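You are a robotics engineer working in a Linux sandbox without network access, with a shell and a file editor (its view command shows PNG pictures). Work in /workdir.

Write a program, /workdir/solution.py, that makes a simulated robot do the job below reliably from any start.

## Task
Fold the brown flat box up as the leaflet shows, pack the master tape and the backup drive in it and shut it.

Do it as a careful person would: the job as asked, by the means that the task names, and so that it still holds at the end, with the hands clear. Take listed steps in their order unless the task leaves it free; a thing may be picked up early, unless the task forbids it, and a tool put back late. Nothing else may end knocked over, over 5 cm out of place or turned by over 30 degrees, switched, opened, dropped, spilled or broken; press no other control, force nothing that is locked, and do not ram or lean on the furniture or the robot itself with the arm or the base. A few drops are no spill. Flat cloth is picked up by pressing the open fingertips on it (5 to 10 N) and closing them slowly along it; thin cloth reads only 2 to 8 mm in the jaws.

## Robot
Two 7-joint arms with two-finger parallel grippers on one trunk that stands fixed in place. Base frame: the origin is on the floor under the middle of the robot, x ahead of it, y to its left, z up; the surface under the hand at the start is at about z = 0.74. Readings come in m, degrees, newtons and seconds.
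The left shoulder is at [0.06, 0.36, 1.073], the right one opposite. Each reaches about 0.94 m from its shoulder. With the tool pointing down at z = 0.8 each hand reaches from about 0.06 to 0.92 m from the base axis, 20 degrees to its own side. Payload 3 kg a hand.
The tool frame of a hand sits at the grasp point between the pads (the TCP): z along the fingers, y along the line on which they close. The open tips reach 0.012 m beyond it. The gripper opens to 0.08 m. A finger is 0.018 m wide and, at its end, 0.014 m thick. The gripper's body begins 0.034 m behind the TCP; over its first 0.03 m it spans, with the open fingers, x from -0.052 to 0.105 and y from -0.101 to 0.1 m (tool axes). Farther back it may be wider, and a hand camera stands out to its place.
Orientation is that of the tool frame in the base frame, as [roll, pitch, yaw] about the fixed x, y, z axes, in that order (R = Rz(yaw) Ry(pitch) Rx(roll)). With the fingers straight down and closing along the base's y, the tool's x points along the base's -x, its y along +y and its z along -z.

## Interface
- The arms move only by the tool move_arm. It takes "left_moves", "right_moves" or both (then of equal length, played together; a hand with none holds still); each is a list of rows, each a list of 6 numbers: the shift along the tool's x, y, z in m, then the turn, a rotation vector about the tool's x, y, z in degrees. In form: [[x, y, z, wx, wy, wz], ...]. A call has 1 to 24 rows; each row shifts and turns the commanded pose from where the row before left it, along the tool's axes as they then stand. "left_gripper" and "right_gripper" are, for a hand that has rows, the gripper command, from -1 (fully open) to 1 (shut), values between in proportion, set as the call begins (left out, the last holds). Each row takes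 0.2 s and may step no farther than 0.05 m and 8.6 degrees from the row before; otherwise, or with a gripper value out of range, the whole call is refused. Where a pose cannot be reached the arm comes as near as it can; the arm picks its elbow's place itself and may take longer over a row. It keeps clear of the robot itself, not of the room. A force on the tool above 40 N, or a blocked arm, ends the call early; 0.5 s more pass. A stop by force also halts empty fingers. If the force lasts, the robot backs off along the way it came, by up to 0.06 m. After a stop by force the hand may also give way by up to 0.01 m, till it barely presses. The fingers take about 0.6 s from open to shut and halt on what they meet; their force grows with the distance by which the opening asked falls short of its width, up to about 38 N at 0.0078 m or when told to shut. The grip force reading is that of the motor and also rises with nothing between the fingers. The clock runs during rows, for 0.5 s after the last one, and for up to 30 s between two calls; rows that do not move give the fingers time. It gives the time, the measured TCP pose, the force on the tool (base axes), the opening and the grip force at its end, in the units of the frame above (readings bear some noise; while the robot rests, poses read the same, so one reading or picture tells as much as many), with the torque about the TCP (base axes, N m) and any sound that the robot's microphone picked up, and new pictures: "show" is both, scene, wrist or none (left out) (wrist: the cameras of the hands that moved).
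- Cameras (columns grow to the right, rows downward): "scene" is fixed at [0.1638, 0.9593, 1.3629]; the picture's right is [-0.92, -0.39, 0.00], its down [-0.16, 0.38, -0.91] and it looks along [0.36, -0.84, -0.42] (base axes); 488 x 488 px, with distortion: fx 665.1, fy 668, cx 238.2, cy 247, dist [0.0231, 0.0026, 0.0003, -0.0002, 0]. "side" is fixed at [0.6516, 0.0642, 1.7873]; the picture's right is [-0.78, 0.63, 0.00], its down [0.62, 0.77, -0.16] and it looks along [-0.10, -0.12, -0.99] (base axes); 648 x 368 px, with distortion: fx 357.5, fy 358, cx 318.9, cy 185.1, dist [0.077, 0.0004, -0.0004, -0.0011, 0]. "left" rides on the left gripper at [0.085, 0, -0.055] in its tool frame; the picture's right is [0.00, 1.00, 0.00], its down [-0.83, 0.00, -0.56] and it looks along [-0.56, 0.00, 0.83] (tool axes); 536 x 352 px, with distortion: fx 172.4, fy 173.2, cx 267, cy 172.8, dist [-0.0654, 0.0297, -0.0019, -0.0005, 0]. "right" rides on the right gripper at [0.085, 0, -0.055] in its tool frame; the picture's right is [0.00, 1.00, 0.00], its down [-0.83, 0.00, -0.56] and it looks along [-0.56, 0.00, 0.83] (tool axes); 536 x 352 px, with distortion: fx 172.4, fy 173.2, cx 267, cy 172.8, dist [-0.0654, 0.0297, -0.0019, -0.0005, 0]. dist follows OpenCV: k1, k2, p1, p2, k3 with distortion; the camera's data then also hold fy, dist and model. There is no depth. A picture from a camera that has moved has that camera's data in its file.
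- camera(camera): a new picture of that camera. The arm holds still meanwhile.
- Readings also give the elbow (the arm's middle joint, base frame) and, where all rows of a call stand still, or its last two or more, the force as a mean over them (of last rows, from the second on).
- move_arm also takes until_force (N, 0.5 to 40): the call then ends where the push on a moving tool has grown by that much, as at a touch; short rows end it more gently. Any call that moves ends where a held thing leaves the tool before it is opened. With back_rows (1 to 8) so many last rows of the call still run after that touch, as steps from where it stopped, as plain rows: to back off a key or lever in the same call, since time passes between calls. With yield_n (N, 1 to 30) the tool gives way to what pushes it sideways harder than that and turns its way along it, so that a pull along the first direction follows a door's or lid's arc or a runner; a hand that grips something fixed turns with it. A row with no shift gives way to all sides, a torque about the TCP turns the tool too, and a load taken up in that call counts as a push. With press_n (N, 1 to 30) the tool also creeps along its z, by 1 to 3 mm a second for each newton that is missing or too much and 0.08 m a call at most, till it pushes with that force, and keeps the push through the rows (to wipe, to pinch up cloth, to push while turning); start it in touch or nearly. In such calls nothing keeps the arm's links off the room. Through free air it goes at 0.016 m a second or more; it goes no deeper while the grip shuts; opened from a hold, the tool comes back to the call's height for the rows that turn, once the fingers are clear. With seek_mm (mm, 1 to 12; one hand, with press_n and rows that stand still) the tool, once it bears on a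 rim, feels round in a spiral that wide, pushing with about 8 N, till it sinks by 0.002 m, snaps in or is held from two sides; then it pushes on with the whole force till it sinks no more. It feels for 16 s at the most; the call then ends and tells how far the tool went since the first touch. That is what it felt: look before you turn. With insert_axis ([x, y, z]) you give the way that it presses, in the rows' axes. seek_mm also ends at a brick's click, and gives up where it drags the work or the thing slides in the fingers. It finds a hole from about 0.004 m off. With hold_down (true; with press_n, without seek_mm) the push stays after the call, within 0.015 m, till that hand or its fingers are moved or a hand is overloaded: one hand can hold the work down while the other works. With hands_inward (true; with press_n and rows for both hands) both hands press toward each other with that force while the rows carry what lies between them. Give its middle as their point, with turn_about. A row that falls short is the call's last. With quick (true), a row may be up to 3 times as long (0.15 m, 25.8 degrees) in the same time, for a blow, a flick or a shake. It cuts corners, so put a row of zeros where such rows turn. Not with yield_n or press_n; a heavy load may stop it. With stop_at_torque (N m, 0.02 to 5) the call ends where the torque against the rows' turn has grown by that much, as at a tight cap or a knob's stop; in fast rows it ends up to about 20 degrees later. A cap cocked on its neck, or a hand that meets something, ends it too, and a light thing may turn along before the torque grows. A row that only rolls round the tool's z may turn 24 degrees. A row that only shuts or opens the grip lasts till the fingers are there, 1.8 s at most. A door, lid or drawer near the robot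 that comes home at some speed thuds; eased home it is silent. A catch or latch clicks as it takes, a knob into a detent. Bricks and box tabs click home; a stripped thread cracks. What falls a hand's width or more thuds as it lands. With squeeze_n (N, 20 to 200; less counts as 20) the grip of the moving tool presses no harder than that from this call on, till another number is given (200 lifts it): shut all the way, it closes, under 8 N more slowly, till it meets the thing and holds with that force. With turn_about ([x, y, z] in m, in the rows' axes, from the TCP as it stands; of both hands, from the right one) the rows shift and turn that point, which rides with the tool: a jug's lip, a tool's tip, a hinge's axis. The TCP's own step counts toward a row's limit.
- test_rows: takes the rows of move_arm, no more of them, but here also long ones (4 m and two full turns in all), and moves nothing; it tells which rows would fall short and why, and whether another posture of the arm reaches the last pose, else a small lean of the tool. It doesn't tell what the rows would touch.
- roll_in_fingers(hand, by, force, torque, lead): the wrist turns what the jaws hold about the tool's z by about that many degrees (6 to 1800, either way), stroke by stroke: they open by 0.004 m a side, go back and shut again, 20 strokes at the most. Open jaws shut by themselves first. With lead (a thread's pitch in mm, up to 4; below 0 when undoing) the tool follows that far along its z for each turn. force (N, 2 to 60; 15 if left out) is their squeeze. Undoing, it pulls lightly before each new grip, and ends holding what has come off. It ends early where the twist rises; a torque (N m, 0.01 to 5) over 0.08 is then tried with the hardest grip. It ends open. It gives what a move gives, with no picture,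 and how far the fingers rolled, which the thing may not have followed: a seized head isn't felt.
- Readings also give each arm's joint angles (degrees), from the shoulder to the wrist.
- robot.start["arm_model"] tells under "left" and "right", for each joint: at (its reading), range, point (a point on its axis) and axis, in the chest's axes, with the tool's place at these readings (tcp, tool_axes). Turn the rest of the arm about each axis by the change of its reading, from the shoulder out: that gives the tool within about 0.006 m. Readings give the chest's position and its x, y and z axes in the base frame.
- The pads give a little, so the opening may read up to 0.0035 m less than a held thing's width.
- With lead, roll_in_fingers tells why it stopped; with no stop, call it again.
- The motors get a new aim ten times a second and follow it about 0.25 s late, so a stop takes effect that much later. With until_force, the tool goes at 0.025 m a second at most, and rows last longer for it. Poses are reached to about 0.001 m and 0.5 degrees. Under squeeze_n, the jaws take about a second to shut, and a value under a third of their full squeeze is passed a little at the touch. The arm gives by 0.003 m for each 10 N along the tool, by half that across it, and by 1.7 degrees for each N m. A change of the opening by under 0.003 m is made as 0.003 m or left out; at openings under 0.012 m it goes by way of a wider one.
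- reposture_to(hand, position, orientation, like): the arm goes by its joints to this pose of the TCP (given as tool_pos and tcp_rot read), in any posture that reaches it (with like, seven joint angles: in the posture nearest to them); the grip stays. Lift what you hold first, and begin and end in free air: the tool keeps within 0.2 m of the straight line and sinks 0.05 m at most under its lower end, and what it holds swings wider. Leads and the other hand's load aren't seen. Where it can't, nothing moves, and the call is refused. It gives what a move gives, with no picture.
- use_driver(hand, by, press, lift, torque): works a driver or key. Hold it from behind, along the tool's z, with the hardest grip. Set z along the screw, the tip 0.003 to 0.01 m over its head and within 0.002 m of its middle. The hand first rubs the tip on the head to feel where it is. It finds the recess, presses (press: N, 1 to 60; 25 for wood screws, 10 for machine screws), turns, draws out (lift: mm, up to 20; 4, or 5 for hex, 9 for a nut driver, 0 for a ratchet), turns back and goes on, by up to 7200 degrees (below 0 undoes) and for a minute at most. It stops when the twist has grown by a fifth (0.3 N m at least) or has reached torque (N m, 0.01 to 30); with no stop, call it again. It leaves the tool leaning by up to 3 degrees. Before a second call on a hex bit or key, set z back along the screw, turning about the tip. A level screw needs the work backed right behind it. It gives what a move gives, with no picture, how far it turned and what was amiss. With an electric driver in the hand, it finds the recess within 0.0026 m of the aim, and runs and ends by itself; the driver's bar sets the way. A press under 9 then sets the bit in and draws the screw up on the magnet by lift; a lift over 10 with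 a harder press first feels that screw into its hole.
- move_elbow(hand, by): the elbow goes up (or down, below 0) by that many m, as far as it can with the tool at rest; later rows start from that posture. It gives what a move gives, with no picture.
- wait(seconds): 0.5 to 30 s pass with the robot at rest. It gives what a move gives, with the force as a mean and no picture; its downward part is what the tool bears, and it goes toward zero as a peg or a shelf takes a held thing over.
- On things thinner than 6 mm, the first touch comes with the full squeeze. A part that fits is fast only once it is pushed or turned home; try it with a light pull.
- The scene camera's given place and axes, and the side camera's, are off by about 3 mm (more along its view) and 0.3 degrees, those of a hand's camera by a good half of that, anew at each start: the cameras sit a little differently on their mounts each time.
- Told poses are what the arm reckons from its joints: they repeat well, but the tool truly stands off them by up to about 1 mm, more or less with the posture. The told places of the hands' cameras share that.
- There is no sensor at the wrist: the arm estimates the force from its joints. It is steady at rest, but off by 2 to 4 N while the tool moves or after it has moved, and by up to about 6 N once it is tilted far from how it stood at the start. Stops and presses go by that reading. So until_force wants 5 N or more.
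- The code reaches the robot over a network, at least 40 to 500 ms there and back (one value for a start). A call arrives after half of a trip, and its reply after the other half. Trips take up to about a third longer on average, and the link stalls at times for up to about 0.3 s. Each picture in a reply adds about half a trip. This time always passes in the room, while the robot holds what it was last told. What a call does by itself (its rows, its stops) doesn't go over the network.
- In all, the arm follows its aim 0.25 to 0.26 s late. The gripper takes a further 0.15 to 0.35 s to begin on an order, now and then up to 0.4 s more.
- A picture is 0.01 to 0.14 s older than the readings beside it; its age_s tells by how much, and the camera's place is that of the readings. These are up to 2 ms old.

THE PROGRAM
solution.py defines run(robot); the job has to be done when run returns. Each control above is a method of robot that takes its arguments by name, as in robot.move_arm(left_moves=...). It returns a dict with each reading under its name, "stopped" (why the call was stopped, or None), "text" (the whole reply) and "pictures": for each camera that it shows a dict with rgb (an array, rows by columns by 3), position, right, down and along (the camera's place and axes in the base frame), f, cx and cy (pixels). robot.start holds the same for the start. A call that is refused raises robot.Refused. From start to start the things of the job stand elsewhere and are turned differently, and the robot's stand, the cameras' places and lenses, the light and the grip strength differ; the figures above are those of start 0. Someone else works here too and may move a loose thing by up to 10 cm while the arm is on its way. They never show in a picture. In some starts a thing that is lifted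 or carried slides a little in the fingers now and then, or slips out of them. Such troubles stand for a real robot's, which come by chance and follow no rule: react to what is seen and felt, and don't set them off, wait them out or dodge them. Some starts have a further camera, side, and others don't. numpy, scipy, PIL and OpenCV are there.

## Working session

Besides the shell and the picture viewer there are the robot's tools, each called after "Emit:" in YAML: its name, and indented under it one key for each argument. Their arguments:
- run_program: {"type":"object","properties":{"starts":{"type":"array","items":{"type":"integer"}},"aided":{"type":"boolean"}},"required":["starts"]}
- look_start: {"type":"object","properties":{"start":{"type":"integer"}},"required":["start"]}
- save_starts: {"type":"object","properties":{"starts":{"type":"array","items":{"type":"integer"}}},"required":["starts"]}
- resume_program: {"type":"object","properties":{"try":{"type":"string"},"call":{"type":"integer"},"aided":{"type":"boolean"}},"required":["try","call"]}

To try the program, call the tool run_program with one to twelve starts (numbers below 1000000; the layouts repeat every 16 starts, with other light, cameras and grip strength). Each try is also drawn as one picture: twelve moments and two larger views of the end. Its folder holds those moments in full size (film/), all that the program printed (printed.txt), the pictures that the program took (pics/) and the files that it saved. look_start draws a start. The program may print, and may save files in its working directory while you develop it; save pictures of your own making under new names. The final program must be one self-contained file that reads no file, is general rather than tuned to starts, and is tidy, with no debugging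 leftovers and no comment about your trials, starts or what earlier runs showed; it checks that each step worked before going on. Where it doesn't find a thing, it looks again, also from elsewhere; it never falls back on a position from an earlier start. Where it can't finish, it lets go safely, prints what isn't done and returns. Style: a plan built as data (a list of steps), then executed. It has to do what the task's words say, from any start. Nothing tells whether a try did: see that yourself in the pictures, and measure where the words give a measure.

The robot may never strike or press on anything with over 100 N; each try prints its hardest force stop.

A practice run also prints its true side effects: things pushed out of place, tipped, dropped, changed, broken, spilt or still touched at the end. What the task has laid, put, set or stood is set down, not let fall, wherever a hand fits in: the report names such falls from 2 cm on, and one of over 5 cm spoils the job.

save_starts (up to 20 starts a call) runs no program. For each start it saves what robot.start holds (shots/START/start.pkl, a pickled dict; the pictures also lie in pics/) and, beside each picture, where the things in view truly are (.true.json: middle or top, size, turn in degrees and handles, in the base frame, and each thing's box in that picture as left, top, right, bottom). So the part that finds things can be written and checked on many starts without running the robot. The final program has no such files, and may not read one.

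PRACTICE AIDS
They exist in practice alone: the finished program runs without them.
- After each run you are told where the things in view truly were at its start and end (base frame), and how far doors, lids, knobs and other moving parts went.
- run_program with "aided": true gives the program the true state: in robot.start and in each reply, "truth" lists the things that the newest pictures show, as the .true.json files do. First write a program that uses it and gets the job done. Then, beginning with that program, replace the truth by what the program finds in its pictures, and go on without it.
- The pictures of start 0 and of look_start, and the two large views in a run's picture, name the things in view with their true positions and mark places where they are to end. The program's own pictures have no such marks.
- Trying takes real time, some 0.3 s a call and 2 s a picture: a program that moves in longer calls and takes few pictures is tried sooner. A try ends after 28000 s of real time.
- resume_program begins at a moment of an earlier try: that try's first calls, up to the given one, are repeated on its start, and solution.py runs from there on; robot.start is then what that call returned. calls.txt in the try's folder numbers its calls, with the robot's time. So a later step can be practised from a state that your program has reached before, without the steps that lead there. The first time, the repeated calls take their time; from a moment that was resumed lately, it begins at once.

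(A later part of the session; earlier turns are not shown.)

```bash
cd /workdir/src; cat 4_arm.py 5_job.py 7_plan.py
```

```text
# ---------------------------------------------------------------------------------------- the arms

TABLE_HEIGHT = 740


class Arm:
    """The joints of one arm, for choosing a posture with the elbow raised and a little outward."""

    def __init__(self, start, name):
        model, chest = start['arm_model'][name], vec(*start['chest axes']).T
        origin = vec(*start['chest position']) - UP * TABLE_HEIGHT / 1000
        self.side, self.at = -SIDE[name], vec(*model['at'])
        self.least, self.most = vec(*model['range']).T + [[8], [-8]]
        self.least[1] = 8
        self.points = (vec(*model['point']) @ chest.T + origin) * 1000
        self.axes = unit(vec(*model['axis']) @ chest.T)
        self.tool = Pose((chest @ model['tcp'] + origin) * 1000, chest @ vec(*model['tool_axes']).T)

    def forward(self, joints):
        """The tool's pose and the places of the joints."""
        axes, shift, places = np.eye(3), np.zeros(3), []
        for turn, point in zip(rotation(self.axes * (joints - self.at)[:, None]), self.points):
            places.append(axes @ point + shift)
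            axes, shift = axes @ turn, shift + axes @ (point - turn @ point)
        return Pose(axes @ self.tool.p + shift, axes @ self.tool.axes), places

    def swivel(self, places):
        """How far the elbow is swung outward from straight above the line from shoulder to wrist."""
        line, elbow = unit(places[5] - places[0]), places[3] - places[0]
        sideways = unit(np.cross(UP, line))
        return self.side * math.degrees(math.atan2(elbow @ sideways, elbow @ np.cross(line, sideways)))

    def posture(self, pose, wall):
        def misses(joints):
            tool, places = self.forward(joints)
            turn = Rotation.from_matrix(tool.axes.T @ pose.axes).as_rotvec(degrees=True)
            return np.r_[tool.p - pose.p, 3 * turn, (self.swivel(places) - 42) / 10,
                         max(0, wall + 130 - places[3][1]) / 10]

        roll = self.side * (tool_angles(pose.axes, 180 - 90 * self.side)[0] - 180) + 40
        guess = np.clip(vec(20, 20, 20, 120, 0, 50, roll), self.least + 1, self.most - 1)
        return least_squares(misses, guess, bounds=(self.least, self.most), max_nfev=60).x


class Link:
    """The line to the robot, with its last reply and the clicks heard so far."""

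    def __init__(self, robot):
        self.robot, self.last, self.clicks = robot, robot.start, 0

    def call(self, control, **arguments):
        try:
            reply = getattr(self.robot, control)(**arguments)
        except self.robot.Refused as refusal:
            raise Trouble(f'{control} was refused: {refusal}') from refusal
        self.last = {**self.last, **reply}
        self.clicks += sum(line.count('click') for line in reply['text'].splitlines() if 'heard' in line)
        return reply


class Hand:
    """One hand, moved by poses in the robot's frame. `aim` is the pose that it was last sent to."""

    def __init__(self, link, name):
        self.link, self.name = link, name
        self.arm, self.lens = Arm(link.last, name), Lens()
        self.offset = UP * TABLE_HEIGHT  # what the arm's own reckoning adds to a place
        self.aim = self.pose

    def reading(self, key):
        return self.link.last[f'{self.name}_{key}']

    @property
    def pose(self):
        return Pose(vec(*self.reading('tool_pos')) * 1000 - self.offset,
                    Rotation.from_euler('xyz', self.reading('tcp_rot'), degrees=True).as_matrix())

    @property
    def opening(self):
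        return self.reading('grip_width') * 1000

    def view(self):
        picture = self.link.call('camera', camera=self.name)['pictures'][self.name]
        picture = {**picture, 'position': vec(*picture['position']) * 1000 - self.offset}
        return View(picture, self.lens, self.pose, self.opening)

    def correct(self, error):
        """Take account of the hand's places having been reckoned too great by this much."""
        self.offset = self.offset + error
        self.aim = Pose(self.aim.p - error, self.aim.axes)

    def send(self, rows, jaws=None, **options):
        """One call of move_arm; says whether it was stopped. Only a stop that was asked for is no trouble."""
        options[f'{self.name}_moves'] = [[float(v) for v in row] for row in rows]
        if jaws is not None:
            options[f'{self.name}_gripper'] = float(np.clip(1 - jaws / 40, -1, 1))
        if 'press_n' in options:
            options['insert_axis'] = [float(v) for v in -self.aim.axes[2]]
        stopped = self.link.call('move_arm', **options)['stopped']
        if stopped or 'press_n' in options:
            self.aim = self.pose
        if stopped and 'until_force' not in options:
            raise Trouble(f'the {self.name} hand {stopped}')
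        return bool(stopped)

    def go(self, *poses, step=40, turn=7.5, jaws=None, **options):
        """Pass through the poses in rows of at most `step` and `turn`; says whether it stopped at a touch."""
        rows, at = [], self.aim
        for pose in poses:
            a, b = (np.r_[q.p, tool_angles(q.axes, FACING[self.name])] for q in (at, pose))
            count = max(np.linalg.norm((b - a)[:3]) / step, np.linalg.norm((b - a)[3:]) / turn)
            for value in np.linspace(a, b, max(1, math.ceil(count - 1e-6)) + 1)[1:]:
                to = Pose(value[:3], tool_axes(value[3], value[4:]))
                rows.append(np.r_[at.axes.T @ (to.p - at.p) / 1000,
                                  Rotation.from_matrix(at.axes.T @ to.axes).as_rotvec(degrees=True)])
                at = to
        for first in range(0, len(rows), 24):
            if self.send(rows[first:first + 24], jaws, **options):
                return True
        self.aim = self.pose if 'press_n' in options else at
        if np.linalg.norm(self.pose.p - at.p) > 18:
            self.aim = self.pose
            raise Trouble(f'the {self.name} hand fell short')
        return False

    def move(self, *poses, **options):
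        """Go through free air, and make up for what the hand is off at the end."""
        self.go(*poses, **options)
        twist = Rotation.from_matrix(self.pose.axes.T @ self.aim.axes).magnitude()
        if np.linalg.norm(self.pose.p - self.aim.p) > 1.5 or math.degrees(twist) > 1:
            self.aim = self.pose
            self.go(poses[-1])

    def shift(self, by, **options):
        return self.go(Pose(self.aim.p + by, self.aim.axes), **options)

    def fly(self, pose, wall):
        """Go to the pose by the joints, so that the arm arrives in a known posture."""
        try:
            stopped = self.link.call(
                'reposture_to', hand=self.name, position=((pose.p + self.offset) / 1000).tolist(),
                orientation=Rotation.from_matrix(pose.axes).as_euler('xyz', degrees=True).tolist(),
                like=self.arm.posture(pose, wall).tolist())['stopped']
        except Trouble:
            return self.move(pose)
        self.aim = self.pose if stopped else pose
        if stopped:
            raise Trouble(f'the {self.name} hand {stopped}')

    def stay(self, rows, jaws=None, **options):
        self.send(np.zeros((rows, 6)), jaws, **options)

    def open(self, width):
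        """Bring the empty jaws to this width."""
        for _ in range(4):
            if abs(self.opening - width) < 3:
                return
            self.stay(2, width, squeeze_n=200)
        if abs(self.opening - width) >= 3:
            raise Trouble(f'the {self.name} jaws are held up')

    def grasp(self, squeeze):
        """Shut the jaws until they stand still, and give their opening."""
        self.stay(3, 0, squeeze_n=squeeze)
        for _ in range(4):
            before = self.opening
            self.stay(1)
            if before - self.opening < 0.5:
                break
        return self.opening

    def touch(self, depth=16):
        """Sink until the hand meets something."""
        if not self.shift(-UP * depth, step=3, until_force=6):
            raise Trouble(f'the {self.name} hand met nothing')

    def bear(self, force):
        """Lean on what is under the hand with this force."""
        for _ in range(6):
            missing = force - self.reading('force')[2]
            if abs(missing) < 2.5:
                return
            self.shift(-UP * np.clip(missing / 3.3, -6, 6), step=2)


# ----------------------------------------------------------------------------------- the workplace

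SURE = 0.5  # the share of its edges that a view has to bear out for a thing to count as found
SURVEY = [{LEFT: stance((350, 230, 370), 180), RIGHT: stance((350, -230, 370), 180)},
          {LEFT: stance((620, 240, 340), 90), RIGHT: stance((620, -200, 340), 270)},
          {LEFT: stance((520, 330, 340), 140), RIGHT: stance((450, -380, 340), 230)},
          {LEFT: stance((700, 150, 340), 30), RIGHT: stance((700, -150, 340), 330)}]
HOME = {LEFT: stance((480, 340, ALOFT), 90), RIGHT: stance((480, -340, ALOFT), 270)}
WORK_YAWS = range(-115, -54, 5)


class Job:
    """The two hands, the things and what is known of them."""

    def __init__(self, robot):
        self.link = Link(robot)
        self.hands = {name: Hand(self.link, name) for name in (LEFT, RIGHT)}
        self.box, self.goods = new_box(), {name: new_goods(name) for name in GOODS}
        self.room, self.lane, self.carrying = None, False, False

    def lid_hulls(self):
        """The back wall and the lid, if they stand high."""
        hulls = list(itertools.compress(self.box.hulls(self.box.state), self.box.hanging_on(['back wall'])))
        return hulls if max(hull[:, 2].max() for hull in hulls) > 70 else []

    def in_box(self, thing):
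        x, y, _ = self.box.frame.local(Pose(thing.frame.origin, np.eye(3))).p
        return self.box.state['left side'] > 45 and abs(x) < 80 and abs(y) < 70

    # Getting about

    def rise(self, hand, height=HOVER):
        if hand.aim.p[2] < height - 2:
            hand.move(raised(hand.aim, height))

    def travel(self, hand, pose):
        """Take the hand to a pose in free air, high enough to clear what lies on the way."""
        if np.linalg.norm(hand.aim.p - pose.p) < 25 and np.trace(hand.aim.axes.T @ pose.axes) > 2.98:
            return hand.move(pose) if np.linalg.norm(hand.aim.p - pose.p) > 3 else None
        tight = not self.room or self.lid_hulls()
        tight = tight or self.room.read(self.room.tall, np.linspace(hand.aim.p, pose.p, 12)).min() < 170
        height = ALOFT if tight else HOVER
        self.rise(hand, height)
        hand.fly(raised(pose, max(pose.p[2], height)), self.room.wall if self.room else -650)
        if hand.aim.p[2] > pose.p[2] + 1:
            hand.move(pose)

    def go_home(self, name):
        self.travel(self.hands[name], HOME[name])

    def stage(self, poses):
        """Bring these hands to these poses in the box's frame, and a hand that has none out of the way."""
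        poses = {name: self.box.frame(pose) for name, pose in poses.items()}
        for name in self.hands:
            rival = OTHER[name]
            way = np.linspace(self.hands[rival].aim.p, poses[rival].p, 12) if rival in poses else np.inf
            if name not in poses or np.linalg.norm(np.atleast_2d(way - self.hands[name].aim.p)[:, :2], axis=1).min() < 185:
                self.go_home(name)
        for name, pose in poses.items():
            self.travel(self.hands[name], pose)
        return [self.hands[name] for name in poses]

    def let_go(self):
        """Put down what is carried, open the jaws and draw both hands back."""
        for hand in self.hands.values():
            hand.aim = hand.pose
            with suppress(Trouble):
                if self.carrying and hand.name == LEFT:
                    hand.touch(hand.aim.p[2])
            with suppress(Trouble):
                if hand.aim.p[2] < HOVER - 10:
                    hand.shift(UP * 4, step=2, jaws=hand.opening + 12, squeeze_n=200)
                    hand.shift(-hand.aim.axes[:, 2] * 50, step=10)
        self.carrying = False
        for name in self.hands:
            with suppress(Trouble):
                self.go_home(name)

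    # Looking

    def believe(self, thing, views, creases=None, radius=120, turn=24):
        """Take over what the views show of a thing, if they show it well."""
        inside = thing is not self.box and self.in_box(thing)
        thing.state['z'] = 3 * inside
        state, share = recognise(thing, views, creases, radius, turn, CARD if inside else TABLE)
        if share > SURE:
            thing.state = state
        return share > SURE

    def survey(self, things, creases=None, rounds=1):
        """Look at the table from high up, from more and more places, until these things are found."""
        views = []
        for count, poses in enumerate(SURVEY, 1):
            for name, pose in poses.items():
                self.travel(self.hands[name], pose)
            views += [hand.view() for hand in self.hands.values()]
            if count >= rounds and all(self.believe(t, views, creases, 900, 180) for t in things):
                return views
            if count > rounds:
                views = views[2:]
        raise Trouble('not found: ' + ', '.join(thing.name for thing in things))

    def look(self, *hands, creases=None):
        """Find the box, and the angles of these creases, from where the hands are, or else from high up."""
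        if not self.believe(self.box, [hand.view() for hand in hands], creases):
            self.survey([self.box], creases)
            return False
        return True

    def approach(self, poses):
        """Stage the hands, and look until the box is seen to be where they expect it."""
        for _ in range(4):
            before, hands = self.box.place, self.stage(poses)
            if self.look(hands[0]) and np.linalg.norm((self.box.place - before) * (1, 1, 3)) < 25:
                return (self.box.frame, *hands)
        raise Trouble('the box does not stay where it is')

    # Finding room

    def best_place(self, needs, near):
        """The place that has room for the first of these needs, and for as many of the next as may be."""
        places = np.r_[[near], self.room.places(WORK_YAWS)]
        margins = np.array([self.room.margins(n, places).min(1) for n in needs[:6]])
        if margins[0, 0] > min(0, margins[0].max() - 8) and abs(wrap(near[2] + 85)) < 36:
            return near
        lasting = np.clip(np.minimum.accumulate(margins[:, 1:]), -10, 20)
        way = np.linalg.norm(places[1:, :2] - near[:2], axis=1) + 3 * abs(places[1:, 2] + 90)
        return places[1:][(3 * np.minimum(margins[0, 1:], 15) + lasting.sum(0) / 2 - way / 30).argmax()]

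    def make_room(self, needs):
        """Slide the box to where there is room for the work ahead."""
        loose = [thing for thing in self.goods.values() if not self.in_box(thing)]
        self.room.mind(low=footprint([thing.hulls(thing.state)[0] for thing in loose], 15))
        for _ in range(6):
            goal = self.best_place(needs, self.box.place)
            if np.array_equal(goal, self.box.place):
                return
            self.slide(goal, packed=len(loose) < len(self.goods))
        raise Trouble('the box does not get to a place with room')

    def slide(self, goal, packed):
        """Move the box: by a side wall if it is packed, or else by two fingertips pressed on its base."""
        way, _ = self.room.route(Needs((), outline(self.box, self.box.state), [(0, 30)]), self.box.place, goal)
        grips = [(name, side_grip(SIDE[name], -38, 30, 25)) if packed else (name, stance((0, 40, 3), facing))
                 for facing in (-90, 90) for name in self.hands]
        name, grip = max(grips, key=lambda g: min(self.room.margins(Needs([g]), way).min(), 30) - g[1].axes[1, 0])
        frame, hand = self.approach({name: raised(grip, HOVER)})
        if np.linalg.norm(self.box.place[:2] - way[0, :2]) > 60:
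            return
        if packed:
            clamp(hand, frame(grip))
        else:
            land(hand, frame(grip), 80, 13)
        poses = [raised(Frame(*place)(grip), hand.aim.p[2]) for place in way]
        hand.go(*poses, step=8, turn=2, **({} if packed else {'press_n': 13}))
        hand.open(44 if packed else 80)
        self.box.state.update(zip(('x', 'y', 'yaw'), way[-1]))
        self.rise(hand)
        self.look(hand)


def side_grip(side, y, lean=22, height=17):
    """The jaws astride a side wall, the wrist leaning towards the nearer end of the box."""
    return stance((86.5 * side, y, height), 90 * np.sign(y), (0, lean * np.sign(y)))


def clamp(hand, pose):
    hand.open(44)
    hand.move(raised(pose, max(hand.aim.p[2], pose.p[2])), pose)
    if not 0.8 < hand.grasp(200) < 7:
        raise Trouble(f'the {hand.name} hand has no wall in its jaws')


def land(hand, pose, opening, force):
    """Put the fingertips down at a pose and lean on them."""
    hand.open(opening)
    hand.move(raised(pose, hand.aim.p[2]), raised(pose, pose.p[2] + 8))
    hand.touch()
    hand.bear(force)


# ---------------------------------------------------------------------------------------- the plan

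# A step is tried up to `tries` times. If it `follows` on the step before, that one is done again
# whenever its result has been lost.
Step = namedtuple('Step', 'title action follows tries', defaults=(False, 4))


class MarkLane(Action):
    """Mark the strip of the table that the folding will take, and the blank's way there."""

    def __init__(self, plan):
        self.plan = plan

    def run(self, job):
        job.room.mind()
        goal = job.best_place(needs_of([s for s in self.plan if s.action.stances]), job.box.place)
        way, _ = job.room.route(Needs((), outline(job.box, job.box.state), [(0, 30)]), job.box.place, goal)
        states = [{**job.box.state, 'x': x, 'y': y, 'yaw': yaw} for x, y, yaw in way]
        job.lane = footprint([np.concatenate(job.box.hulls(state)) for state in states], 30)
        job.lane |= abs(GRID[..., 1] - goal[1]) < 200
        self.finished = True


def make_plan():
    plan = [Step('look over the table', Survey())]
    plan += [Step('choose where to fold', MarkLane(plan))]
    plan += [Step(f'move the {name} out of the way', Clear(name), tries=5) for name in GOODS]
    plan += [Step(f'feel the table with the {hand} hand', FeelTable(hand)) for hand in (RIGHT, LEFT)]
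    plan += [Step('calibrate the cameras', Calibrate())]
    plan += [Step(f'fold up the {hand} side', FoldSide(hand)) for hand in SIDE]
    plan += [Step(f'turn in the {hand} {end} ear', TurnEar(hand, end)) for hand in (RIGHT, LEFT) for end in ('front', 'back')]
    plan += [Step('raise the front wall', RollFront()),
             Step('lock the inner wall in its slots', LockFront(), True)]
    plan += [Step(f'fold up the {hand} wing',
                  Crease(hand, f'{hand} wing', 195, (85, 106), holding(-55 * side, 195, 90 + 90 * side), 165, 14))
             for hand, side in SIDE.items()]
    plan += [Step('fold up the flap', Crease(LEFT, 'flap', -30, (48, 72), holding(0, 105, -90), 118)),
             Step('raise the back wall', RaiseLid()),
             Step('pack the master tape', Pack('master tape', -26, -44), tries=5),
             Step('pack the backup drive', Pack('backup drive', 31, 31), tries=5),
             Step('shut the lid', Shut())]
    return plan


def needs_of(steps, box=new_box()):
    """The room that each of these steps takes, with the box as the steps before it leave it."""
    angles, needs = dict(box.state), []
    for step in steps:
        needs.append(Needs(step.action.stances, outline(box, angles), step.action.feet))
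        angles.update({name: min(least + 8, most) for name, (least, most) in step.action.goal.items()})
    return needs


def execute(job, plan):
    """Do the steps in their order, each until it is seen to have worked; gives those that are left."""
    tries, index = Counter(), 0
    while index < len(plan):
        step = plan[index]
        if step.action.done(job):
            index += 1
            continue
        if step.follows and not plan[index - 1].action.done(job):
            index -= 1
            continue
        if tries[index] == step.tries:
            break
        tries[index] += 1
        print(step.title)
        try:
            if step.action.stances:
                job.make_room(needs_of([s for s in plan[index:] if s.action.stances], job.box))
            step.action.run(job)
        except Trouble as trouble:
            print(f'  {trouble}')
            job.let_go()
            with suppress(Trouble):
                if job.room:
                    job.survey([job.box], {name: (0, 110) for name in step.action.goal})
    return plan[index:]


def run(robot):
    job, left = Job(robot), make_plan()
    try:
        left = execute(job, left)
    finally:
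        job.let_go()
        print('not done: ' + '; '.join(step.title for step in left) if left else 'the box is packed and shut')
```

```bash
cd /workdir/src; cat 2_see.py 3_room.py
```

```text
# ------------------------------------------------------------------------------------------ seeing

CELL = 4  # the table is mapped in cells of this size, from this corner on
CORNER = vec(100, -1000)
GRID = np.stack(np.meshgrid(np.arange(100, 1150, CELL), np.arange(-1000, 800, CELL), indexing='ij'), -1)
CONTRAST = vec(2.5, 2.5, 0.8)  # hue counts for more than brightness, which shadows change


def grid_at(z):
    return np.dstack([GRID, np.full(GRID.shape[:2], z)])


def fill_hull(image, points, value=1):
    hull = cv2.convexHull(np.round(np.clip(points, -9999, 9999) * 16).astype(np.int32))
    cv2.fillConvexPoly(image, hull, value, shift=4)


class Lens:
    """What is learnt about a hand's camera: how it sits on its mount and how it shows the table."""

    def __init__(self):
        self.mount = np.zeros(6)  # a shift and a turn, in the camera's axes
        self.table_colour = None

    def colours(self, rgb):
        red, green, blue = np.log(cv2.GaussianBlur(rgb.astype(np.float32), (0, 0), 0.7) + 3).transpose(2, 0, 1)
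        image = np.dstack([red - green, blue - green, (red + green) / 2])
        if self.table_colour is None:
            pixels = image.reshape(-1, 3)
            greenness = -pixels[:, :2].sum(1)
            colour = np.median(pixels[greenness > np.percentile(greenness, 85)], 0)
            for _ in range(4):
                colour = np.median(pixels[np.linalg.norm(pixels[:, :2] - colour[:2], axis=1) < 0.08], 0)
            self.table_colour = colour
        return image - self.table_colour


class View:
    """One picture of a hand's camera. Pixels that show the hand itself are blanked."""

    def __init__(self, picture, lens, tool, opening):
        self.picture, self.lens, self.f = picture, lens, picture['f']
        self.image = lens.colours(np.asarray(picture['rgb']))
        hand = np.zeros(self.image.shape[:2], np.uint8)
        for side in (-1, 1):
            finger = [(x, side * (opening / 2 + y), z) for x in (-12, 12)
                      for y, z in ((-2, 14), (17, 14), (-2, -12), (42, -35), (8, -35))]
            fill_hull(hand, self.pixels(tool.p + finger @ tool.axes.T))
        hand[int(self.pixels(tool.p + tool.axes @ (22, 0, -33))[1]):] = 1
        smooth = cv2.GaussianBlur(self.image, (0, 0), 0.8)
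        self.kinds = np.linalg.norm(smooth[:, :, None, :2] - COLOURS[:, :2], axis=3).argmin(2)
        self.blank = hand > 0
        speck = abs(smooth[..., 2] - cv2.medianBlur(smooth[..., 2].copy(), 5)) > 0.06
        self.bare = (np.linalg.norm(smooth[..., :2], axis=2) < 0.09) & ~speck & ~self.blank
        self.image[self.blank] = np.nan

    def camera(self, mount=None):
        mount = self.lens.mount if mount is None else mount
        axes = np.array([self.picture[key] for key in ('right', 'down', 'along')]).T
        return self.picture['position'] + axes @ mount[:3], axes @ rotation(mount[3:])

    def pixels(self, points):
        eye, axes = self.camera()
        x, y, z = np.moveaxis((points - eye) @ axes, -1, 0)
        x, y = (np.clip(v / np.maximum(z, 1e-3), -9, 9) for v in (x, y))
        k1, k2, p1, p2, k3 = self.picture.get('dist', [0] * 5)
        r = x * x + y * y
        scale = 1 + r * (k1 + r * (k2 + r * k3))
        u = self.picture['cx'] + self.f * (x * scale + 2 * p1 * x * y + p2 * (r + 2 * x * x))
        v = self.picture['cy'] + self.picture.get('fy', self.f) * (y * scale + p1 * (r + 2 * y * y) + 2 * p2 * x * y)
        return np.where(((z > 0) & (r < 9))[..., None], np.stack([u, v], -1), -99).astype(np.float32)

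    def sample(self, image, points):
        return cv2.remap(image, self.pixels(points), None, cv2.INTER_LINEAR, borderValue=(np.nan,) * 4)

    def likeness(self, shows, points):
        """How much the picture speaks for a thing at each point, from 0 to 1; NaN where it isn't seen."""
        return self.sample(np.where(self.blank, np.nan, shows[self.kinds]).astype(np.float32), points)


# Edges that a view should show: which rim points, the ray to the edge that was found near each, the
# direction across it, how far off it lay in pixels, how strong it is and how much it counts.
Edges = namedtuple('Edges', 'which rays across offset strength weight')


def find_edges(thing, state, view, panels, window, ground):
    """Look for the edges of these panels within `window` pixels of where the state puts them."""
    which = np.flatnonzero(panels[thing.owner])
    points, tangents = thing.rim(state, which)
    eye, axes = view.camera()
    rays, distance = unit(points - eye), np.linalg.norm(points - eye, axis=1)
    across = unit(np.cross(tangents, rays))
    length = np.linalg.norm(view.pixels(points + 3 * tangents) - view.pixels(points - 3 * tangents), axis=1)
    near, before = thing.cast(state, eye, rays - across * 0.7 / view.f, ground)
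    far, after = thing.cast(state, eye, rays + across * 0.7 / view.f, ground)
    change = (after - before) * CONTRAST
    size = np.linalg.norm(change, axis=1)
    offsets = np.arange(-window - 1, window + 1.1, 0.5)
    profile = view.sample(view.image, eye + rays[:, None] + across[:, None] * offsets[:, None] / view.f)
    slope = np.einsum('nsk,nk->ns', profile[:, 4:] - profile[:, :-4], change * CONTRAST)
    slope, offsets = slope / np.maximum(size, 0.5)[:, None] ** 2, offsets[2:-2]
    shown = (size > 0.2) & (np.minimum(near, far) > distance - 4) & np.isfinite(slope[:, len(offsets) // 2])
    slope = np.nan_to_num(slope[shown])
    best = (slope * np.exp(-0.5 * (offsets / window) ** 2)).argmax(1)
    peak = np.maximum(slope, 1e-6) ** 3 * (abs(offsets - offsets[best, None]) < 1.6)
    offset = peak @ offsets / peak.sum(1)
    rays = rays[shown] + across[shown] * offset[:, None] / view.f
    across = unit(across[shown] - rays * (offset / view.f)[:, None])
    strength = np.clip(slope[np.arange(len(best)), best] / 0.4, 0, 1)
    weight = np.minimum(size / 0.6, 1) ** 2 * np.minimum(length / 5, 1)
    return Edges(which[shown], rays @ axes, across @ axes, offset, strength, weight[shown])


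def fit(thing, state, views, spread, panels, windows, ground=TABLE, lens=None):
    """Move the keys of `spread` (and the mount of `lens`) until the edges of `panels` match the views."""
    keys = list(spread)
    start = vec(*[state[key] for key in keys], *(lens.mount if lens else ()))
    sigma = vec(*spread.values(), *((2, 2, 2, 0.2, 0.2, 0.2) if lens else ()))
    values = start.copy()

    def misses(values, found):
        trial, mount = {**state, **dict(zip(keys, values))}, values[len(keys):] if lens else None
        out = []
        for view, edges in zip(views, found):
            eye, axes = view.camera(mount)
            rays = unit(thing.rim(trial, edges.which)[0] - eye) @ axes
            out.append((rays * edges.across).sum(1) * view.f)
        return np.concatenate(out)

    for window in windows:
        found = [find_edges(thing, state, view, panels, window, ground) for view in views]
        trust = np.concatenate([edges.weight * edges.strength ** 2 for edges in found])
        miss = misses(values, found)
        jacobian = np.array([misses(values + step, found) - miss for step in np.eye(len(values)) * 0.01]).T / 0.01
        step = np.zeros(len(values))
        for scale in (window, window / 2, window / 4, max(window / 8, 0.5)):
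            weight = 0.4 * trust / (1 + ((miss + jacobian @ step) / scale) ** 2)
            step = -np.linalg.solve((jacobian.T * weight) @ jacobian + np.diag(sigma ** -2),
                                    (jacobian.T * weight) @ miss + (values - start) / sigma ** 2)
        values += step
        state = {**state, **dict(zip(keys, values))}
        if lens:
            lens.mount = values[len(keys):].copy()
    return state


def support(thing, state, views, panels, ground=TABLE):
    """How much edge the views bear out, and how much they should show."""
    found = [find_edges(thing, state, view, panels, 2, ground) for view in views]
    return vec(sum(edges.weight @ (edges.strength * np.exp(-(edges.offset / 2) ** 2)) for edges in found),
               sum(edges.weight.sum() for edges in found))


def search(thing, state, views, yaws, radius):
    """The state, within `radius` of the given one, whose silhouette best matches the views' colours."""
    half = int(max(np.linalg.norm(c[:, :2], axis=1).max() for c in thing.corners) / CELL) + 8
    plane, here = state['z'] + thing.thickness, vec(state['x'], state['y'])
    maps = [np.nan_to_num(view.likeness(thing.shows, grid_at(plane)) - 0.4) for view in views]
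    best, top = state, -np.inf
    for yaw in yaws:
        score, hulls = 0, thing.hulls({**state, 'yaw': yaw})
        for view, seen in zip(views, maps):
            eye, shape = view.camera()[0], np.zeros((2 * half + 1,) * 2, np.uint8)
            for hull in hulls:
                shadow = eye + (hull - eye) * ((eye[2] - plane) / np.maximum(eye[2] - hull[:, 2:], 20))
                fill_hull(shape, (shadow[:, 1::-1] - here[::-1]) / CELL + half)
            ring = cv2.dilate(shape, np.ones((7, 7), np.uint8)) - shape
            score = score + cv2.filter2D(seen, -1, shape / (shape.sum() + 1) - ring / (ring.sum() + 1))
        score[np.linalg.norm(GRID - here, axis=2) > radius] = -np.inf
        if score.max() > top:
            top, (x, y) = score.max(), GRID.reshape(-1, 2)[score.argmax()]
            best = {**state, 'x': x, 'y': y, 'yaw': yaw}
    return best


def recognise(thing, views, creases=None, radius=120, turn=24, ground=TABLE):
    """The state that the views show, and the share of its edges that they bear out.

    `creases` gives the range of each crease whose angle is in doubt.
    """
    creases, state = creases or {}, thing.state
    loose = thing.hanging_on(creases)
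    everything = np.ones_like(loose)
    place = {'x': 10, 'y': 10, 'yaw': 5}

    def best(states, panels):
        return max(states, key=lambda s: support(thing, s, views, panels, ground) @ (1, -0.3))

    starts = [state, search(thing, state, views, state['yaw'] + np.arange(-turn, turn + 1, 6), radius)]
    state = best([fit(thing, s, views, place, ~loose, (10, 6, 3, 2), ground) for s in starts], ~loose)
    if creases:
        angles = dict.fromkeys(creases, 20)
        tries = itertools.product(*[np.linspace(a, b, 2 + int((b - a) / 14)) for a, b in creases.values()])
        state = best([fit(thing, {**state, **dict(zip(creases, t))}, views, angles, loose, (7, 4, 2), ground)
                      for t in tries], loose)
        state = fit(thing, state, views, {**place, **angles}, everything, (3, 2), ground)
    borne_out, expected = support(thing, state, views, everything, ground)
    return state, borne_out / max(expected, 12 + len(thing.points) / 60)


# ---------------------------------------------------------------------------------------- the room

LEFT, RIGHT = 'left', 'right'
OTHER = {LEFT: RIGHT, RIGHT: LEFT}
SIDE = {LEFT: -1, RIGHT: 1}         # the box's x on the side of each hand
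FACING = {LEFT: 85, RIGHT: 255}     # the middle of the facings that each wrist can turn to
HAND_BALLS = np.array([(0, -47, 4, 11), (0, 47, 4, 11), (0, -78, -62, 30), (0, 78, -62, 30), (92, 0, -67, 20),
                       (-38, 0, -65, 20), (0, 0, -150, 55), (0, 0, -210, 75)])  # x, y, z and radius
LOW = 28            # things up to this height are low
HOVER = 130         # a hand travels this high over the box,
ALOFT = 310         # and this high over everything


def distances(taken):
    """The distance of each cell from the taken ones, negative inside them."""
    outside, inside = (cv2.distanceTransform(m.astype(np.uint8), cv2.DIST_L2, 5) for m in (~taken, taken))
    return np.clip(outside - inside, -200, 200) * CELL


def footprint(hulls, margin=0):
    cells = np.zeros(GRID.shape[:2], np.uint8)
    for hull in hulls:
        fill_hull(cells, (hull[:, 1::-1] - CORNER[::-1]) / CELL)
    return distances(cells > 0) <= margin


class Needs:
    """The room that some work takes, in the frame of the thing that is worked on.

    `stances` are pairs of a hand and a pose, `outline` is the thing's own extent and `feet` are the
    points that need the table under them.
    """

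    def __init__(self, stances=(), outline=(), feet=()):
        self.stances, self.feet = list(stances), np.reshape(feet, (-1, 2))
        balls = [np.c_[pose.p + HAND_BALLS[:, :3] @ pose.axes.T, HAND_BALLS[:, 3]] for _, pose in stances]
        self.balls = np.concatenate(balls + [np.array([(x, y, 0, 5) for x, y in outline]).reshape(-1, 4)])


def outline(thing, angles):
    """Points round the thing as it is seen from above, in its own frame."""
    points = np.concatenate(thing.hulls({**angles, 'x': 0, 'y': 0, 'yaw': 0, 'z': 0}))
    ring = cv2.convexHull(points[:, :2].astype(np.float32))[:, 0]
    return np.concatenate([np.linspace(a, b, 1 + int(np.linalg.norm(b - a) / 30), endpoint=False)
                           for a, b in zip(ring, np.roll(ring, -1, 0))])


class Room:
    """The table's edge and what stands on the table, carved out of several views."""

    def __init__(self, views, box, goods, shoulders):
        self.shoulders = shoulders
        free = np.zeros((2, *GRID.shape[:2]), bool)
        for view in views:
            clear = cv2.erode(np.uint8(view.bare), np.ones((3, 3)))
            blank = np.zeros_like(clear)
            for hull in box.hulls(box.state):
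                fill_hull(blank, view.pixels(hull))
            for level, (height, image) in enumerate(((0, clear), (45, clear | cv2.dilate(blank, np.ones((5, 5)))))):
                free[level] |= view.sample(np.float32(image * ~view.blank), grid_at(height)) > 0.5
        table = GRID[cv2.erode(free[0].astype(np.uint8), np.ones((9, 9))) > 0]
        self.edge, self.wall = np.percentile(table, 0.3, axis=0) - 4 * CELL
        free[0] |= footprint(box.hulls(box.state), 8) | footprint([t.hulls(t.state)[0] for t in goods], 12)
        free[0] |= (GRID[..., 0] < self.edge + 12) & (GRID[..., 0] > 190) & (GRID[..., 1] > self.wall)
        self.fixed_low, self.fixed_tall = (cv2.morphologyEx(np.uint8(taken), cv2.MORPH_OPEN, np.ones((2, 2))) > 0
                                           for taken in (~free[0], ~free[0] & ~free[1]))
        self.mind()

    def mind(self, low=False, tall=False):
        """From now on, keep clear of these cells too."""
        self.low, self.tall = distances(self.fixed_low | low | tall), distances(self.fixed_tall | tall)

    @staticmethod
    def read(cells, points):
        index = np.clip(np.round((points[..., :2] - CORNER) / CELL), 0, np.subtract(cells.shape, 1)).astype(int)
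        return cells[index[..., 0], index[..., 1]]

    def margins(self, needs, places):
        """For each place (x, y, yaw), what is to spare: from low things, tall things, the edge, in reach."""
        c, s = cos(places[:, 2:]), sin(places[:, 2:])

        def spread(points):
            x, y = np.reshape(points, (-1, np.shape(points)[-1])).T[:2]
            return np.stack([places[:, :1] + c * x - s * y, places[:, 1:2] + s * x + c * y], -1)

        balls, bottom, radius = spread(needs.balls), needs.balls[:, 2] - needs.balls[:, 3], needs.balls[:, 3]
        reach = []
        for hand, pose in needs.stances:
            back = -pose.axes[:, 2]
            flange = pose.p + 207 * back
            arm = np.c_[spread(flange)[:, 0], np.full(len(places), flange[2])] - self.shoulders[hand]
            axis = np.c_[spread(back)[:, 0] - places[:, :2], np.full(len(places), back[2])]
            span = np.linalg.norm(arm - 88 * unit(arm - axis * (arm * axis).sum(1)[:, None]), axis=1)
            facing = places[:, 2] + tool_angles(pose.axes, 0)[0]
            reach += [695 - span, span - 250, 2 * (150 - abs(wrap(facing - FACING[hand])))]
        kinds = ((self.read(self.low, balls) - radius - 8)[:, bottom < LOW], self.read(self.tall, balls) - radius - 12,
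                 spread(needs.feet)[..., 0] - self.edge - 12, np.reshape(reach, (-1, len(places))).T)
        return np.stack([kind.min(1, initial=99) for kind in kinds], 1)

    def margin(self, needs, place):
        return self.margins(needs, np.array([place])).min()

    def places(self, yaws):
        return np.array(list(itertools.product(np.arange(self.edge - 30, 850, 10), range(-400, 560, 10), yaws)))

    def route(self, needs, start, goal, care=(1, 1, 1, 1)):
        """Places that lead from start to goal by way of one other, and the least margins along them."""
        goal = vec(goal[0], goal[1], start[2] + wrap(goal[2] - start[2]))
        shifts = range(-160, 161, 40)
        turns = (-0.5, 0, 0.5)
        ways = (start + goal) / 2 + [(x, y, t * (goal[2] - start[2])) for x in shifts for y in shifts for t in turns]
        ways = np.concatenate([np.linspace(start, ways, 9, axis=1)[:, 1:], np.linspace(ways, goal, 9, axis=1)[:, 1:]], 1)
        margins = self.margins(needs, ways.reshape(-1, 3)).reshape(len(ways), -1, 4)
        steps = np.linalg.norm(np.diff(ways, axis=1, prepend=start + 0 * ways[:, :1]) * (1, 1, 2), axis=2)
        best = (steps * (1 + np.maximum(12 - margins, 0) ** 2 @ care / 30) + steps ** 2 / 500).sum(1).argmin()
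        return ways[best], margins[best]
```

```bash
cd /workdir/src; cat dev.py mk.py tr.py tr2.py x.py ../L ../tmp/ed.py
```

```text
# ======================================================================== practice hooks
import pickle, time, traceback
np.set_printoptions(precision=1, suppress=True, linewidth=220)
LOG = open('log.txt', 'w'); D = type('D', (), dict(n=0, truth={}, job=None, looks=[], t0=time.time()))
def log(*a): print(D.n, *a, file=LOG, flush=True)
_print = print
def print(*a, **k):
    if 'file' in k: return _print(*a, **k)
    log('##', *[str(x)[:90] for x in a], '[%.0fs]' % D.job.link.last['time_s'] if D.job else ''); _print(str(a[0])[:80]) if str(a[0]).startswith(('not done', 'the box is', '  ')) else None
ABBR = {'right side':'RS','left side':'LS','right back ear':'RBE','left back ear':'LBE','right front ear':'RFE','left front ear':'LFE','back wall':'BW','lid':'LID','flap':'LF','right wing':'RW','left wing':'LW','front wall':'FW','wall top':'WT','inner wall':'IW'}
def truth_of(ts):
    o = {}
    for t in ts:
        n = t['name']
        if n == 'brown flat box' or n in GOODS:
            o.setdefault('box' if n[1] == 'r' else n, {}).update(x=t['centre'][0]*1000, y=t['centre'][1]*1000, yaw=t['yaw'], tilt=t['tilt'], cz=t['centre'][2]*1000)
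        elif 'now' in t:
            k = n[15:].replace('lid wing', 'wing').replace('lid flap', 'flap')
            if k in ABBR: o.setdefault('box', {})[k] = t['now']
    return o
_call = Link.call
def call(self, control, **kw):
    D.n += 1
    try: r = _call(self, control, **kw)
    except Trouble as e: log('  REFUSED', str(e)[:200]); raise
    if control == 'camera':
        for k, v in truth_of(r.get('truth', [])).items(): D.truth.setdefault(k, {}).update(v)
    if r.get('stopped') and 'until_force' not in kw: log('  STOP', r['stopped'][:64])
    for l in r['text'].split('\n'):
        if 'heard' in l: log('  SND', l[:80])
    if control == 'reposture_to' and VERBOSE: log('  fly', kw['hand'], vec(*kw['position'])*1000, vec(*r[kw['hand']+'_joint angles']).round(), vec(*r[kw['hand']+'_elbow'])*1000)
    if control == 'move_arm':
        y = r['right_elbow'][1]*1000
        if D.job and D.job.room and y < D.job.room.wall+95: log('  ELBOW', y)
    return r
Link.call = call
_init = Job.__init__
def init(self, robot):
    if 'arm_model' not in robot.start: robot.start['arm_model'] = AM['arm_model']
    _init(self, robot); D.job = self
Job.__init__ = init
_rec = recognise
def recognise(thing, views, creases=None, radius=120, turn=24, ground=TABLE):
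    t0 = time.time(); s, q = _rec(thing, views, creases, radius, turn, ground); T = dict(D.truth.get(thing.name, {})); o = []
    if 'x' in T:
        dy = wrap(s['yaw']-T['yaw']) if thing.name == 'box' else wrap(2*(s['yaw']-T['yaw']))/2
        o += ['err', vec(s['x']-T['x'], s['y']-T['y'], dy), 't%g' % T['tilt'] if T['tilt'] else '']
    o += ['%s %.0f/%.0f' % (ABBR[k], s[k], T.get(k, -99)) for k in ABBR if k in s and (k in (creases or {}) or abs(s[k]-T.get(k, s[k])) > 7)]
    log('  see', thing.name[:6], len(views), vec(s['x'], s['y'], wrap(s['yaw'])).round(), 'q%.2f' % q, *o, '%.1fs' % (time.time()-t0) if time.time()-t0 > 4 else '')
    if SAVE:
        pickle.dump(dict(n=D.n, name=thing.name, state=dict(thing.state), creases=creases, radius=radius, turn=turn, ground=ground, truth=T, got=s, q=q,
                         views=[(v.raw, v.lens.mount.copy(), v.lens.table_colour) for v in views]), open('look_%04d_%s.pkl' % (D.n, thing.name[:3]), 'wb'))
    if CHEAT and 'x' in T and len(views) == 1:
        s = {**s, **{k: v for k, v in T.items() if k in s and k != 'yaw'}, 'yaw': s['yaw']-dy}; q = 1
    return s, q
_vinit = View.__init__
def vinit(self, picture, lens, tool, opening):
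    _vinit(self, picture, lens, tool, opening)
    self.raw = ({**picture, 'rgb': cv2.imencode('.png', np.asarray(picture['rgb']))[1]}, tuple(tool), opening)
View.__init__ = vinit
_best = Job.best_place
def best_place(self, needs, near):
    g = _best(self, needs, near)
    if not np.array_equal(g, near): log('  place', near, self.room.margins(needs[0], near[None])[0], '->', g, self.room.margins(needs[0], g[None])[0], vec(*[self.room.margin(n, g) for n in needs[1:6]]).round())
    return g
Job.best_place = best_place
def st(h, tag='', at=TIP):
    p = D.job.box.frame.local(h.pose); log('  ', tag, h.name[0], p.p+p.axes@at, 'F', D.job.box.frame.axes.T@h.reading('force'), 'w%.1f' % h.opening)
def peek(h, tag='', keys=None):
    h.link.call('camera', camera=h.name); T = D.truth['box']
    log('  peek', tag, '%d %d %g' % (T['x'], T['y'], T['yaw']), *['%s=%.0f' % (ABBR[k], T[k]) for k in ABBR if k in T and (ABBR[k] in keys if keys else abs(T[k]) > .5)])
def snapshot(job, index):
    pickle.dump(dict(n=D.n, index=index, box=job.box.state, goods={k: t.state for k, t in job.goods.items()}, offset={k: h.offset for k, h in job.hands.items()}, lane=np.packbits(job.lane) if job.lane is not False else None,
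                     room=job.room and dict(edge=job.room.edge, wall=job.room.wall, shoulders=job.room.shoulders, fixed_low=np.packbits(job.room.fixed_low), fixed_tall=np.packbits(job.room.fixed_tall)),
                     lens={k: (h.lens.mount, h.lens.table_colour) for k, h in job.hands.items()}, aim={k: tuple(h.aim) for k, h in job.hands.items()}, AM=job.link.robot.start.get('arm_model')), open('snap_%04d.pkl' % D.n, 'wb'))
def restore(job, S):
    un = lambda b: np.unpackbits(b)[:GRID[..., 0].size].reshape(GRID.shape[:2]) > 0
    job.box.state = S['box']; D.n = S['n']
    for k, s in S['goods'].items(): job.goods[k].state = s
    if S['lane'] is not None: job.lane = un(S['lane'])
    job.room = Room.__new__(Room); job.room.__dict__.update(S['room']); job.room.fixed_low = un(S['room']['fixed_low']); job.room.fixed_tall = un(S['room']['fixed_tall']); job.room.mind()
    for k, h in job.hands.items(): h.lens.mount, h.lens.table_colour = S['lens'][k]; h.aim = Pose(*S['aim'][k]); h.offset = S['offset'][k]
class Halt(BaseException): pass
def run(robot):
    global AM
    S = pickle.loads(RESUME) if RESUME else None
    if S: AM = {'arm_model': S['AM']}
    job, plan = Job(robot), make_plan(); first = 0
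    if S: restore(job, S); first = S['index']
    for i, s in enumerate(plan):
        def wrapd(s=s, i=i, f=s.action.run):
            def g(job):
                if i > LAST: raise Halt
                snapshot(job, i); f(job); log('  ->', s.title, 'OK' if s.action.done(job) else 'NOT OK')
                if i == 0: log('  room edge %.0f wall %.0f' % (job.room.edge, job.room.wall))
                if isinstance(s.action, Calibrate): log('  mount', *[np.r_[h.lens.mount*(1, 1, 1, 10, 10, 10), h.offset] for h in job.hands.values()])
            return g
        s.action.run = wrapd()
        if i < first: s.action.done = lambda job: True
    if NOFIX:
        def lg(self): raise Halt
        Job.let_go = lg
    try:
        left = execute(job, plan[:LAST+1]); snapshot(job, LAST+1-len(left))
        if LAST >= len(plan)-1 or left: job.let_go()
        print('not done: '+left[0].title if left else 'the box is done')
    except Halt: log('halt')
    except Exception: log(traceback.format_exc()[-700:]); _print('crash')
    log('real %.0fs' % (time.time()-D.t0))
#!/usr/bin/env python3
# mk.py [final] [KEY=VALUE ...]
import sys,glob,py_compile,os
os.chdir('/workdir/src'); src=''.join(open(f).read() for f in sorted(glob.glob('[1-9]_*.py')))
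if 'final' not in sys.argv:
    o=dict(CHEAT='0',SAVE='1',VERBOSE='0',LAST='99',NOFIX='0',RESUME='None',EXTRA=None); o.update(a.split('=',1) for a in sys.argv[1:])
    if o['RESUME']!='None': o['RESUME']=repr(open(glob.glob('/workdir/runs/%s*/snap_%04d.pkl'%(o['RESUME'].split(':')[0],int(o['RESUME'].split(':')[1])))[0],'rb').read())
    ex=o.pop('EXTRA'); src+='\n'+''.join(f'{k} = {v}\n' for k,v in o.items())+open('dev.py').read()+(open(ex).read() if ex else '')
open('../solution.py','w').write(src); py_compile.compile('../solution.py',doraise=True); print(len(src.split('\n')),'lines')
_send=Hand.send
def send(self,rows,jaws=None,**o):
    try: return _send(self,rows,jaws,**o)
    finally:
        if getattr(D,'tr',0) and self.pose.p[2]<40:
            p=D.job.box.frame.local(self.pose); log('   ',self.name[0],p.p+p.axes@TIP,tool_angles(p.axes,0)[1:],'F',D.job.box.frame.axes.T@self.reading('force'),'w%.1f g%.0f'%(self.opening,self.reading('grip_force')), 'P' if 'press_n' in o else '')
Hand.send=send
def traced(cls):
    f=cls.run
    def g(self,job):
        D.tr=1
        try: f(self,job)
        finally: D.tr=0
    cls.run=g

_send=Hand.send
def send(self,rows,jaws=None,**o):
    try: return _send(self,rows,jaws,**o)
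    finally:
        if getattr(D,'tr',0) and self.pose.p[2]<85 and self.name[0]=='r':
            self.link.call('camera', camera=RIGHT); T=D.truth['box']
            p=D.job.box.frame.local(self.pose); log('   ',self.name[0],(p.p+p.axes@TIP).round(),'F',(D.job.box.frame.axes.T@self.reading('force')).round(),'w%.1f g%.0f'%(self.opening,self.reading('grip_force')),'|',*['%.0f'%T[k] for k in ('front wall','wall top','inner wall','left front ear','right front ear')],'|%d %d %d'%(T['x'],T['y'],T['yaw']))
Hand.send=send
D.tr=1
def rows_to(hand,pose,n):
    rows,at=[],hand.aim
    a,b=(np.r_[q.p,tool_angles(q.axes,FACING[hand.name])] for q in (at,pose))
    for v in np.linspace(a,b,n+1)[1:]:
        to=Pose(v[:3],tool_axes(v[3],v[4:])); rows.append([float(x) for x in np.r_[at.axes.T@(to.p-at.p)/1000,Rotation.from_matrix(at.axes.T@to.axes).as_rotvec(degrees=True)]]); at=to
    return rows
def probe(hand,frame,a,b,n=23):
    hand0=hand.aim; r1=rows_to(hand,frame(a),1); hand.aim=frame(a); r2=rows_to(hand,frame(b),n); hand.aim=hand0
    r=hand.link.robot.test_rows(**{hand.name+'_moves':r1+r2}); log(r['text'][:330].replace('\n',' / '))
def exp(job,plan):
    hold=LockFront.hold; self=RollFront()
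    frame, hand, holder = job.approach({RIGHT: self.view, LEFT: raised(hold, HOVER)})
    holder.move(frame(raised(hold,10)))
    for x,lean in ((10,21),(10,0),(60,0)):
        log('toe x',x,'lean in',lean,'y=-180+5*(row-1)'); probe(hand,frame,stance((x,-180,40),-90,(0,lean),TOE),stance((x,-65,40),-90,(0,lean),TOE))
    log('facing 0, y=97, x=160-5*(row-1)'); probe(hand,frame,stance((160,97,10),0),stance((45,97,10),0))
    log('facing 0, y=-73, x=115-5*(row-1)'); probe(hand,frame,stance((115,-73,20),0),stance((0,-73,20),0))
    raise Halt
execute=exp
#!/bin/bash
# L [from-call] : newest log(s)
r=$(ls runs | tail -1 | cut -c1-3); for d in runs/${R:-$r}_start${S:-*}; do echo "== $d"; awk -v a=${1:-0} '$1+0>=a || $1 !~ /^[0-9]+$/' $d/log.txt | sed 's/  */ /g; s/\[ /[/g; s/\. / /g; s/\.\]/]/g' | cut -c1-${W:-170} | grep -E "${G:-.}"; done
import sys
def sub(f,*pairs):
    p='/workdir/src/'+f if not f.startswith('/') else f
    import glob; p=glob.glob(p+'*')[0]; s=open(p).read()
    for a,b in zip(pairs[::2],pairs[1::2]):
        if a not in s: print('MISSING in',f,':',a[:70]); continue
        s=s.replace(a,b)
    open(p,'w').write(s)
def between(f,a,b,new):
    import glob; p=glob.glob('/workdir/src/'+f+'*')[0]; s=open(p).read(); i=s.index(a); j=s.index(b,i) if b else len(s)
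    open(p,'w').write(s[:i]+new+s[j:])
```

```bash
cd /workdir; wc -l dev/ops.py; grep -n "^def " dev/ops.py; sed -n '/^def front/,/^def wing/p' dev/ops.py | head -150; ls runs | tail -14; R=082 ./L | tail -30
```

```text
160 dev/ops.py
1:def vec(az): return A(cosd(az), sind(az), 0)
2:def ang(b, k):
5:def pry(b, h, X, edge, out, az, N=21, l0=2.4, last=((0, 8, 3), (0, 6, 3))):
21:def pry_until(b, h, k, edge, out, az, **kw):
26:def hold(g, X, x, y, lean=12, w=80, z=110):
30:def holdat(g, X, xy, az, lean=12, z=110):
32:def servo(h, pose, cap=33, n=4):
37:def overfold(b, h, X, hinge, out, az, L=43, lean=15, end=160):
49:def ear(b, h, X, s, f, end=168):
58:def clamp(g, X, s, y, lean=22, z=90, low=17):
62:def unclamp(g, z=80):
64:def chain(b, h, X, x=45):
75:def aside(h, X, y=0, z=130):
78:def lock(b, h, X, x=45):
89:def lift(b, h, X, x=-20):
97:def lidpt(bw, psi, r, h):
99:def winglift(b, h, X, p0=0, top=122, r=70, x=-83):
105:def backwall(b, h, X, x=0, y0=250):
114:def slide(g, X, Y):
117:def crease(b, h, X, hinge, out, L=43, end=165, press=0):
129:def raise_lid(b, h, X, r=70, x=-80.5):
135:def item(b, name):
139:def pack(b, h, X, name, x):
147:def shut(b, h, g, X, x=0):
070_start7
071_start7
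072_start7
073_start7
074_start7
075_start7
076_start7
077_start7
078_start7
079_start7
080_start7
081_start7
082_start7
083_start7
== runs/082_start7
222 see box 1 [574 -32 -90] q0.79 err [0.2 2.5 -0.3] 
232 r [11 -184 2] F [-0 -2 0] w0.0 g26 | 0 -0 -0 81 81 |575 -35 -90
234 r [9 -183 1] F [-1 -3 0] w0.0 g26 | 0 -0 -0 81 81 |575 -35 -90
236 r [9 -173 -0] F [3 -17 14] w0.0 g26 | -0 -0 -0 81 81 |578 -35 -90
238 r [9 -161 29] F [5 -17 8] w0.0 g26 | -0 17 23 81 81 |580 -34 -90
240 r [9 -147 41] F [3 -15 20] w0.0 g26 | -0 6 58 81 81 |580 -34 -90
242 r [9 -145 42] F [4 -16 22] w0.0 g26 | -0 5 62 81 81 |580 -34 -90
242 Traceback (most recent call last):
 File "solution.py", line 1602, in run
 left = execute(job, plan[:LAST+1]); snapshot(job, LAST+1-len(left))
 File "solution.py", line 1627, in exp
 hand.go(E(95,-21),E(110,-14))
 ~~~~~~~^^^^^^^^^^^^^^^^^^^^^^
 File "solution.py", line 670, in go
 raise Trouble(f'the {self.name} hand fell short')
<run_path>.Trouble: the right hand fell short
242 real 19s
```

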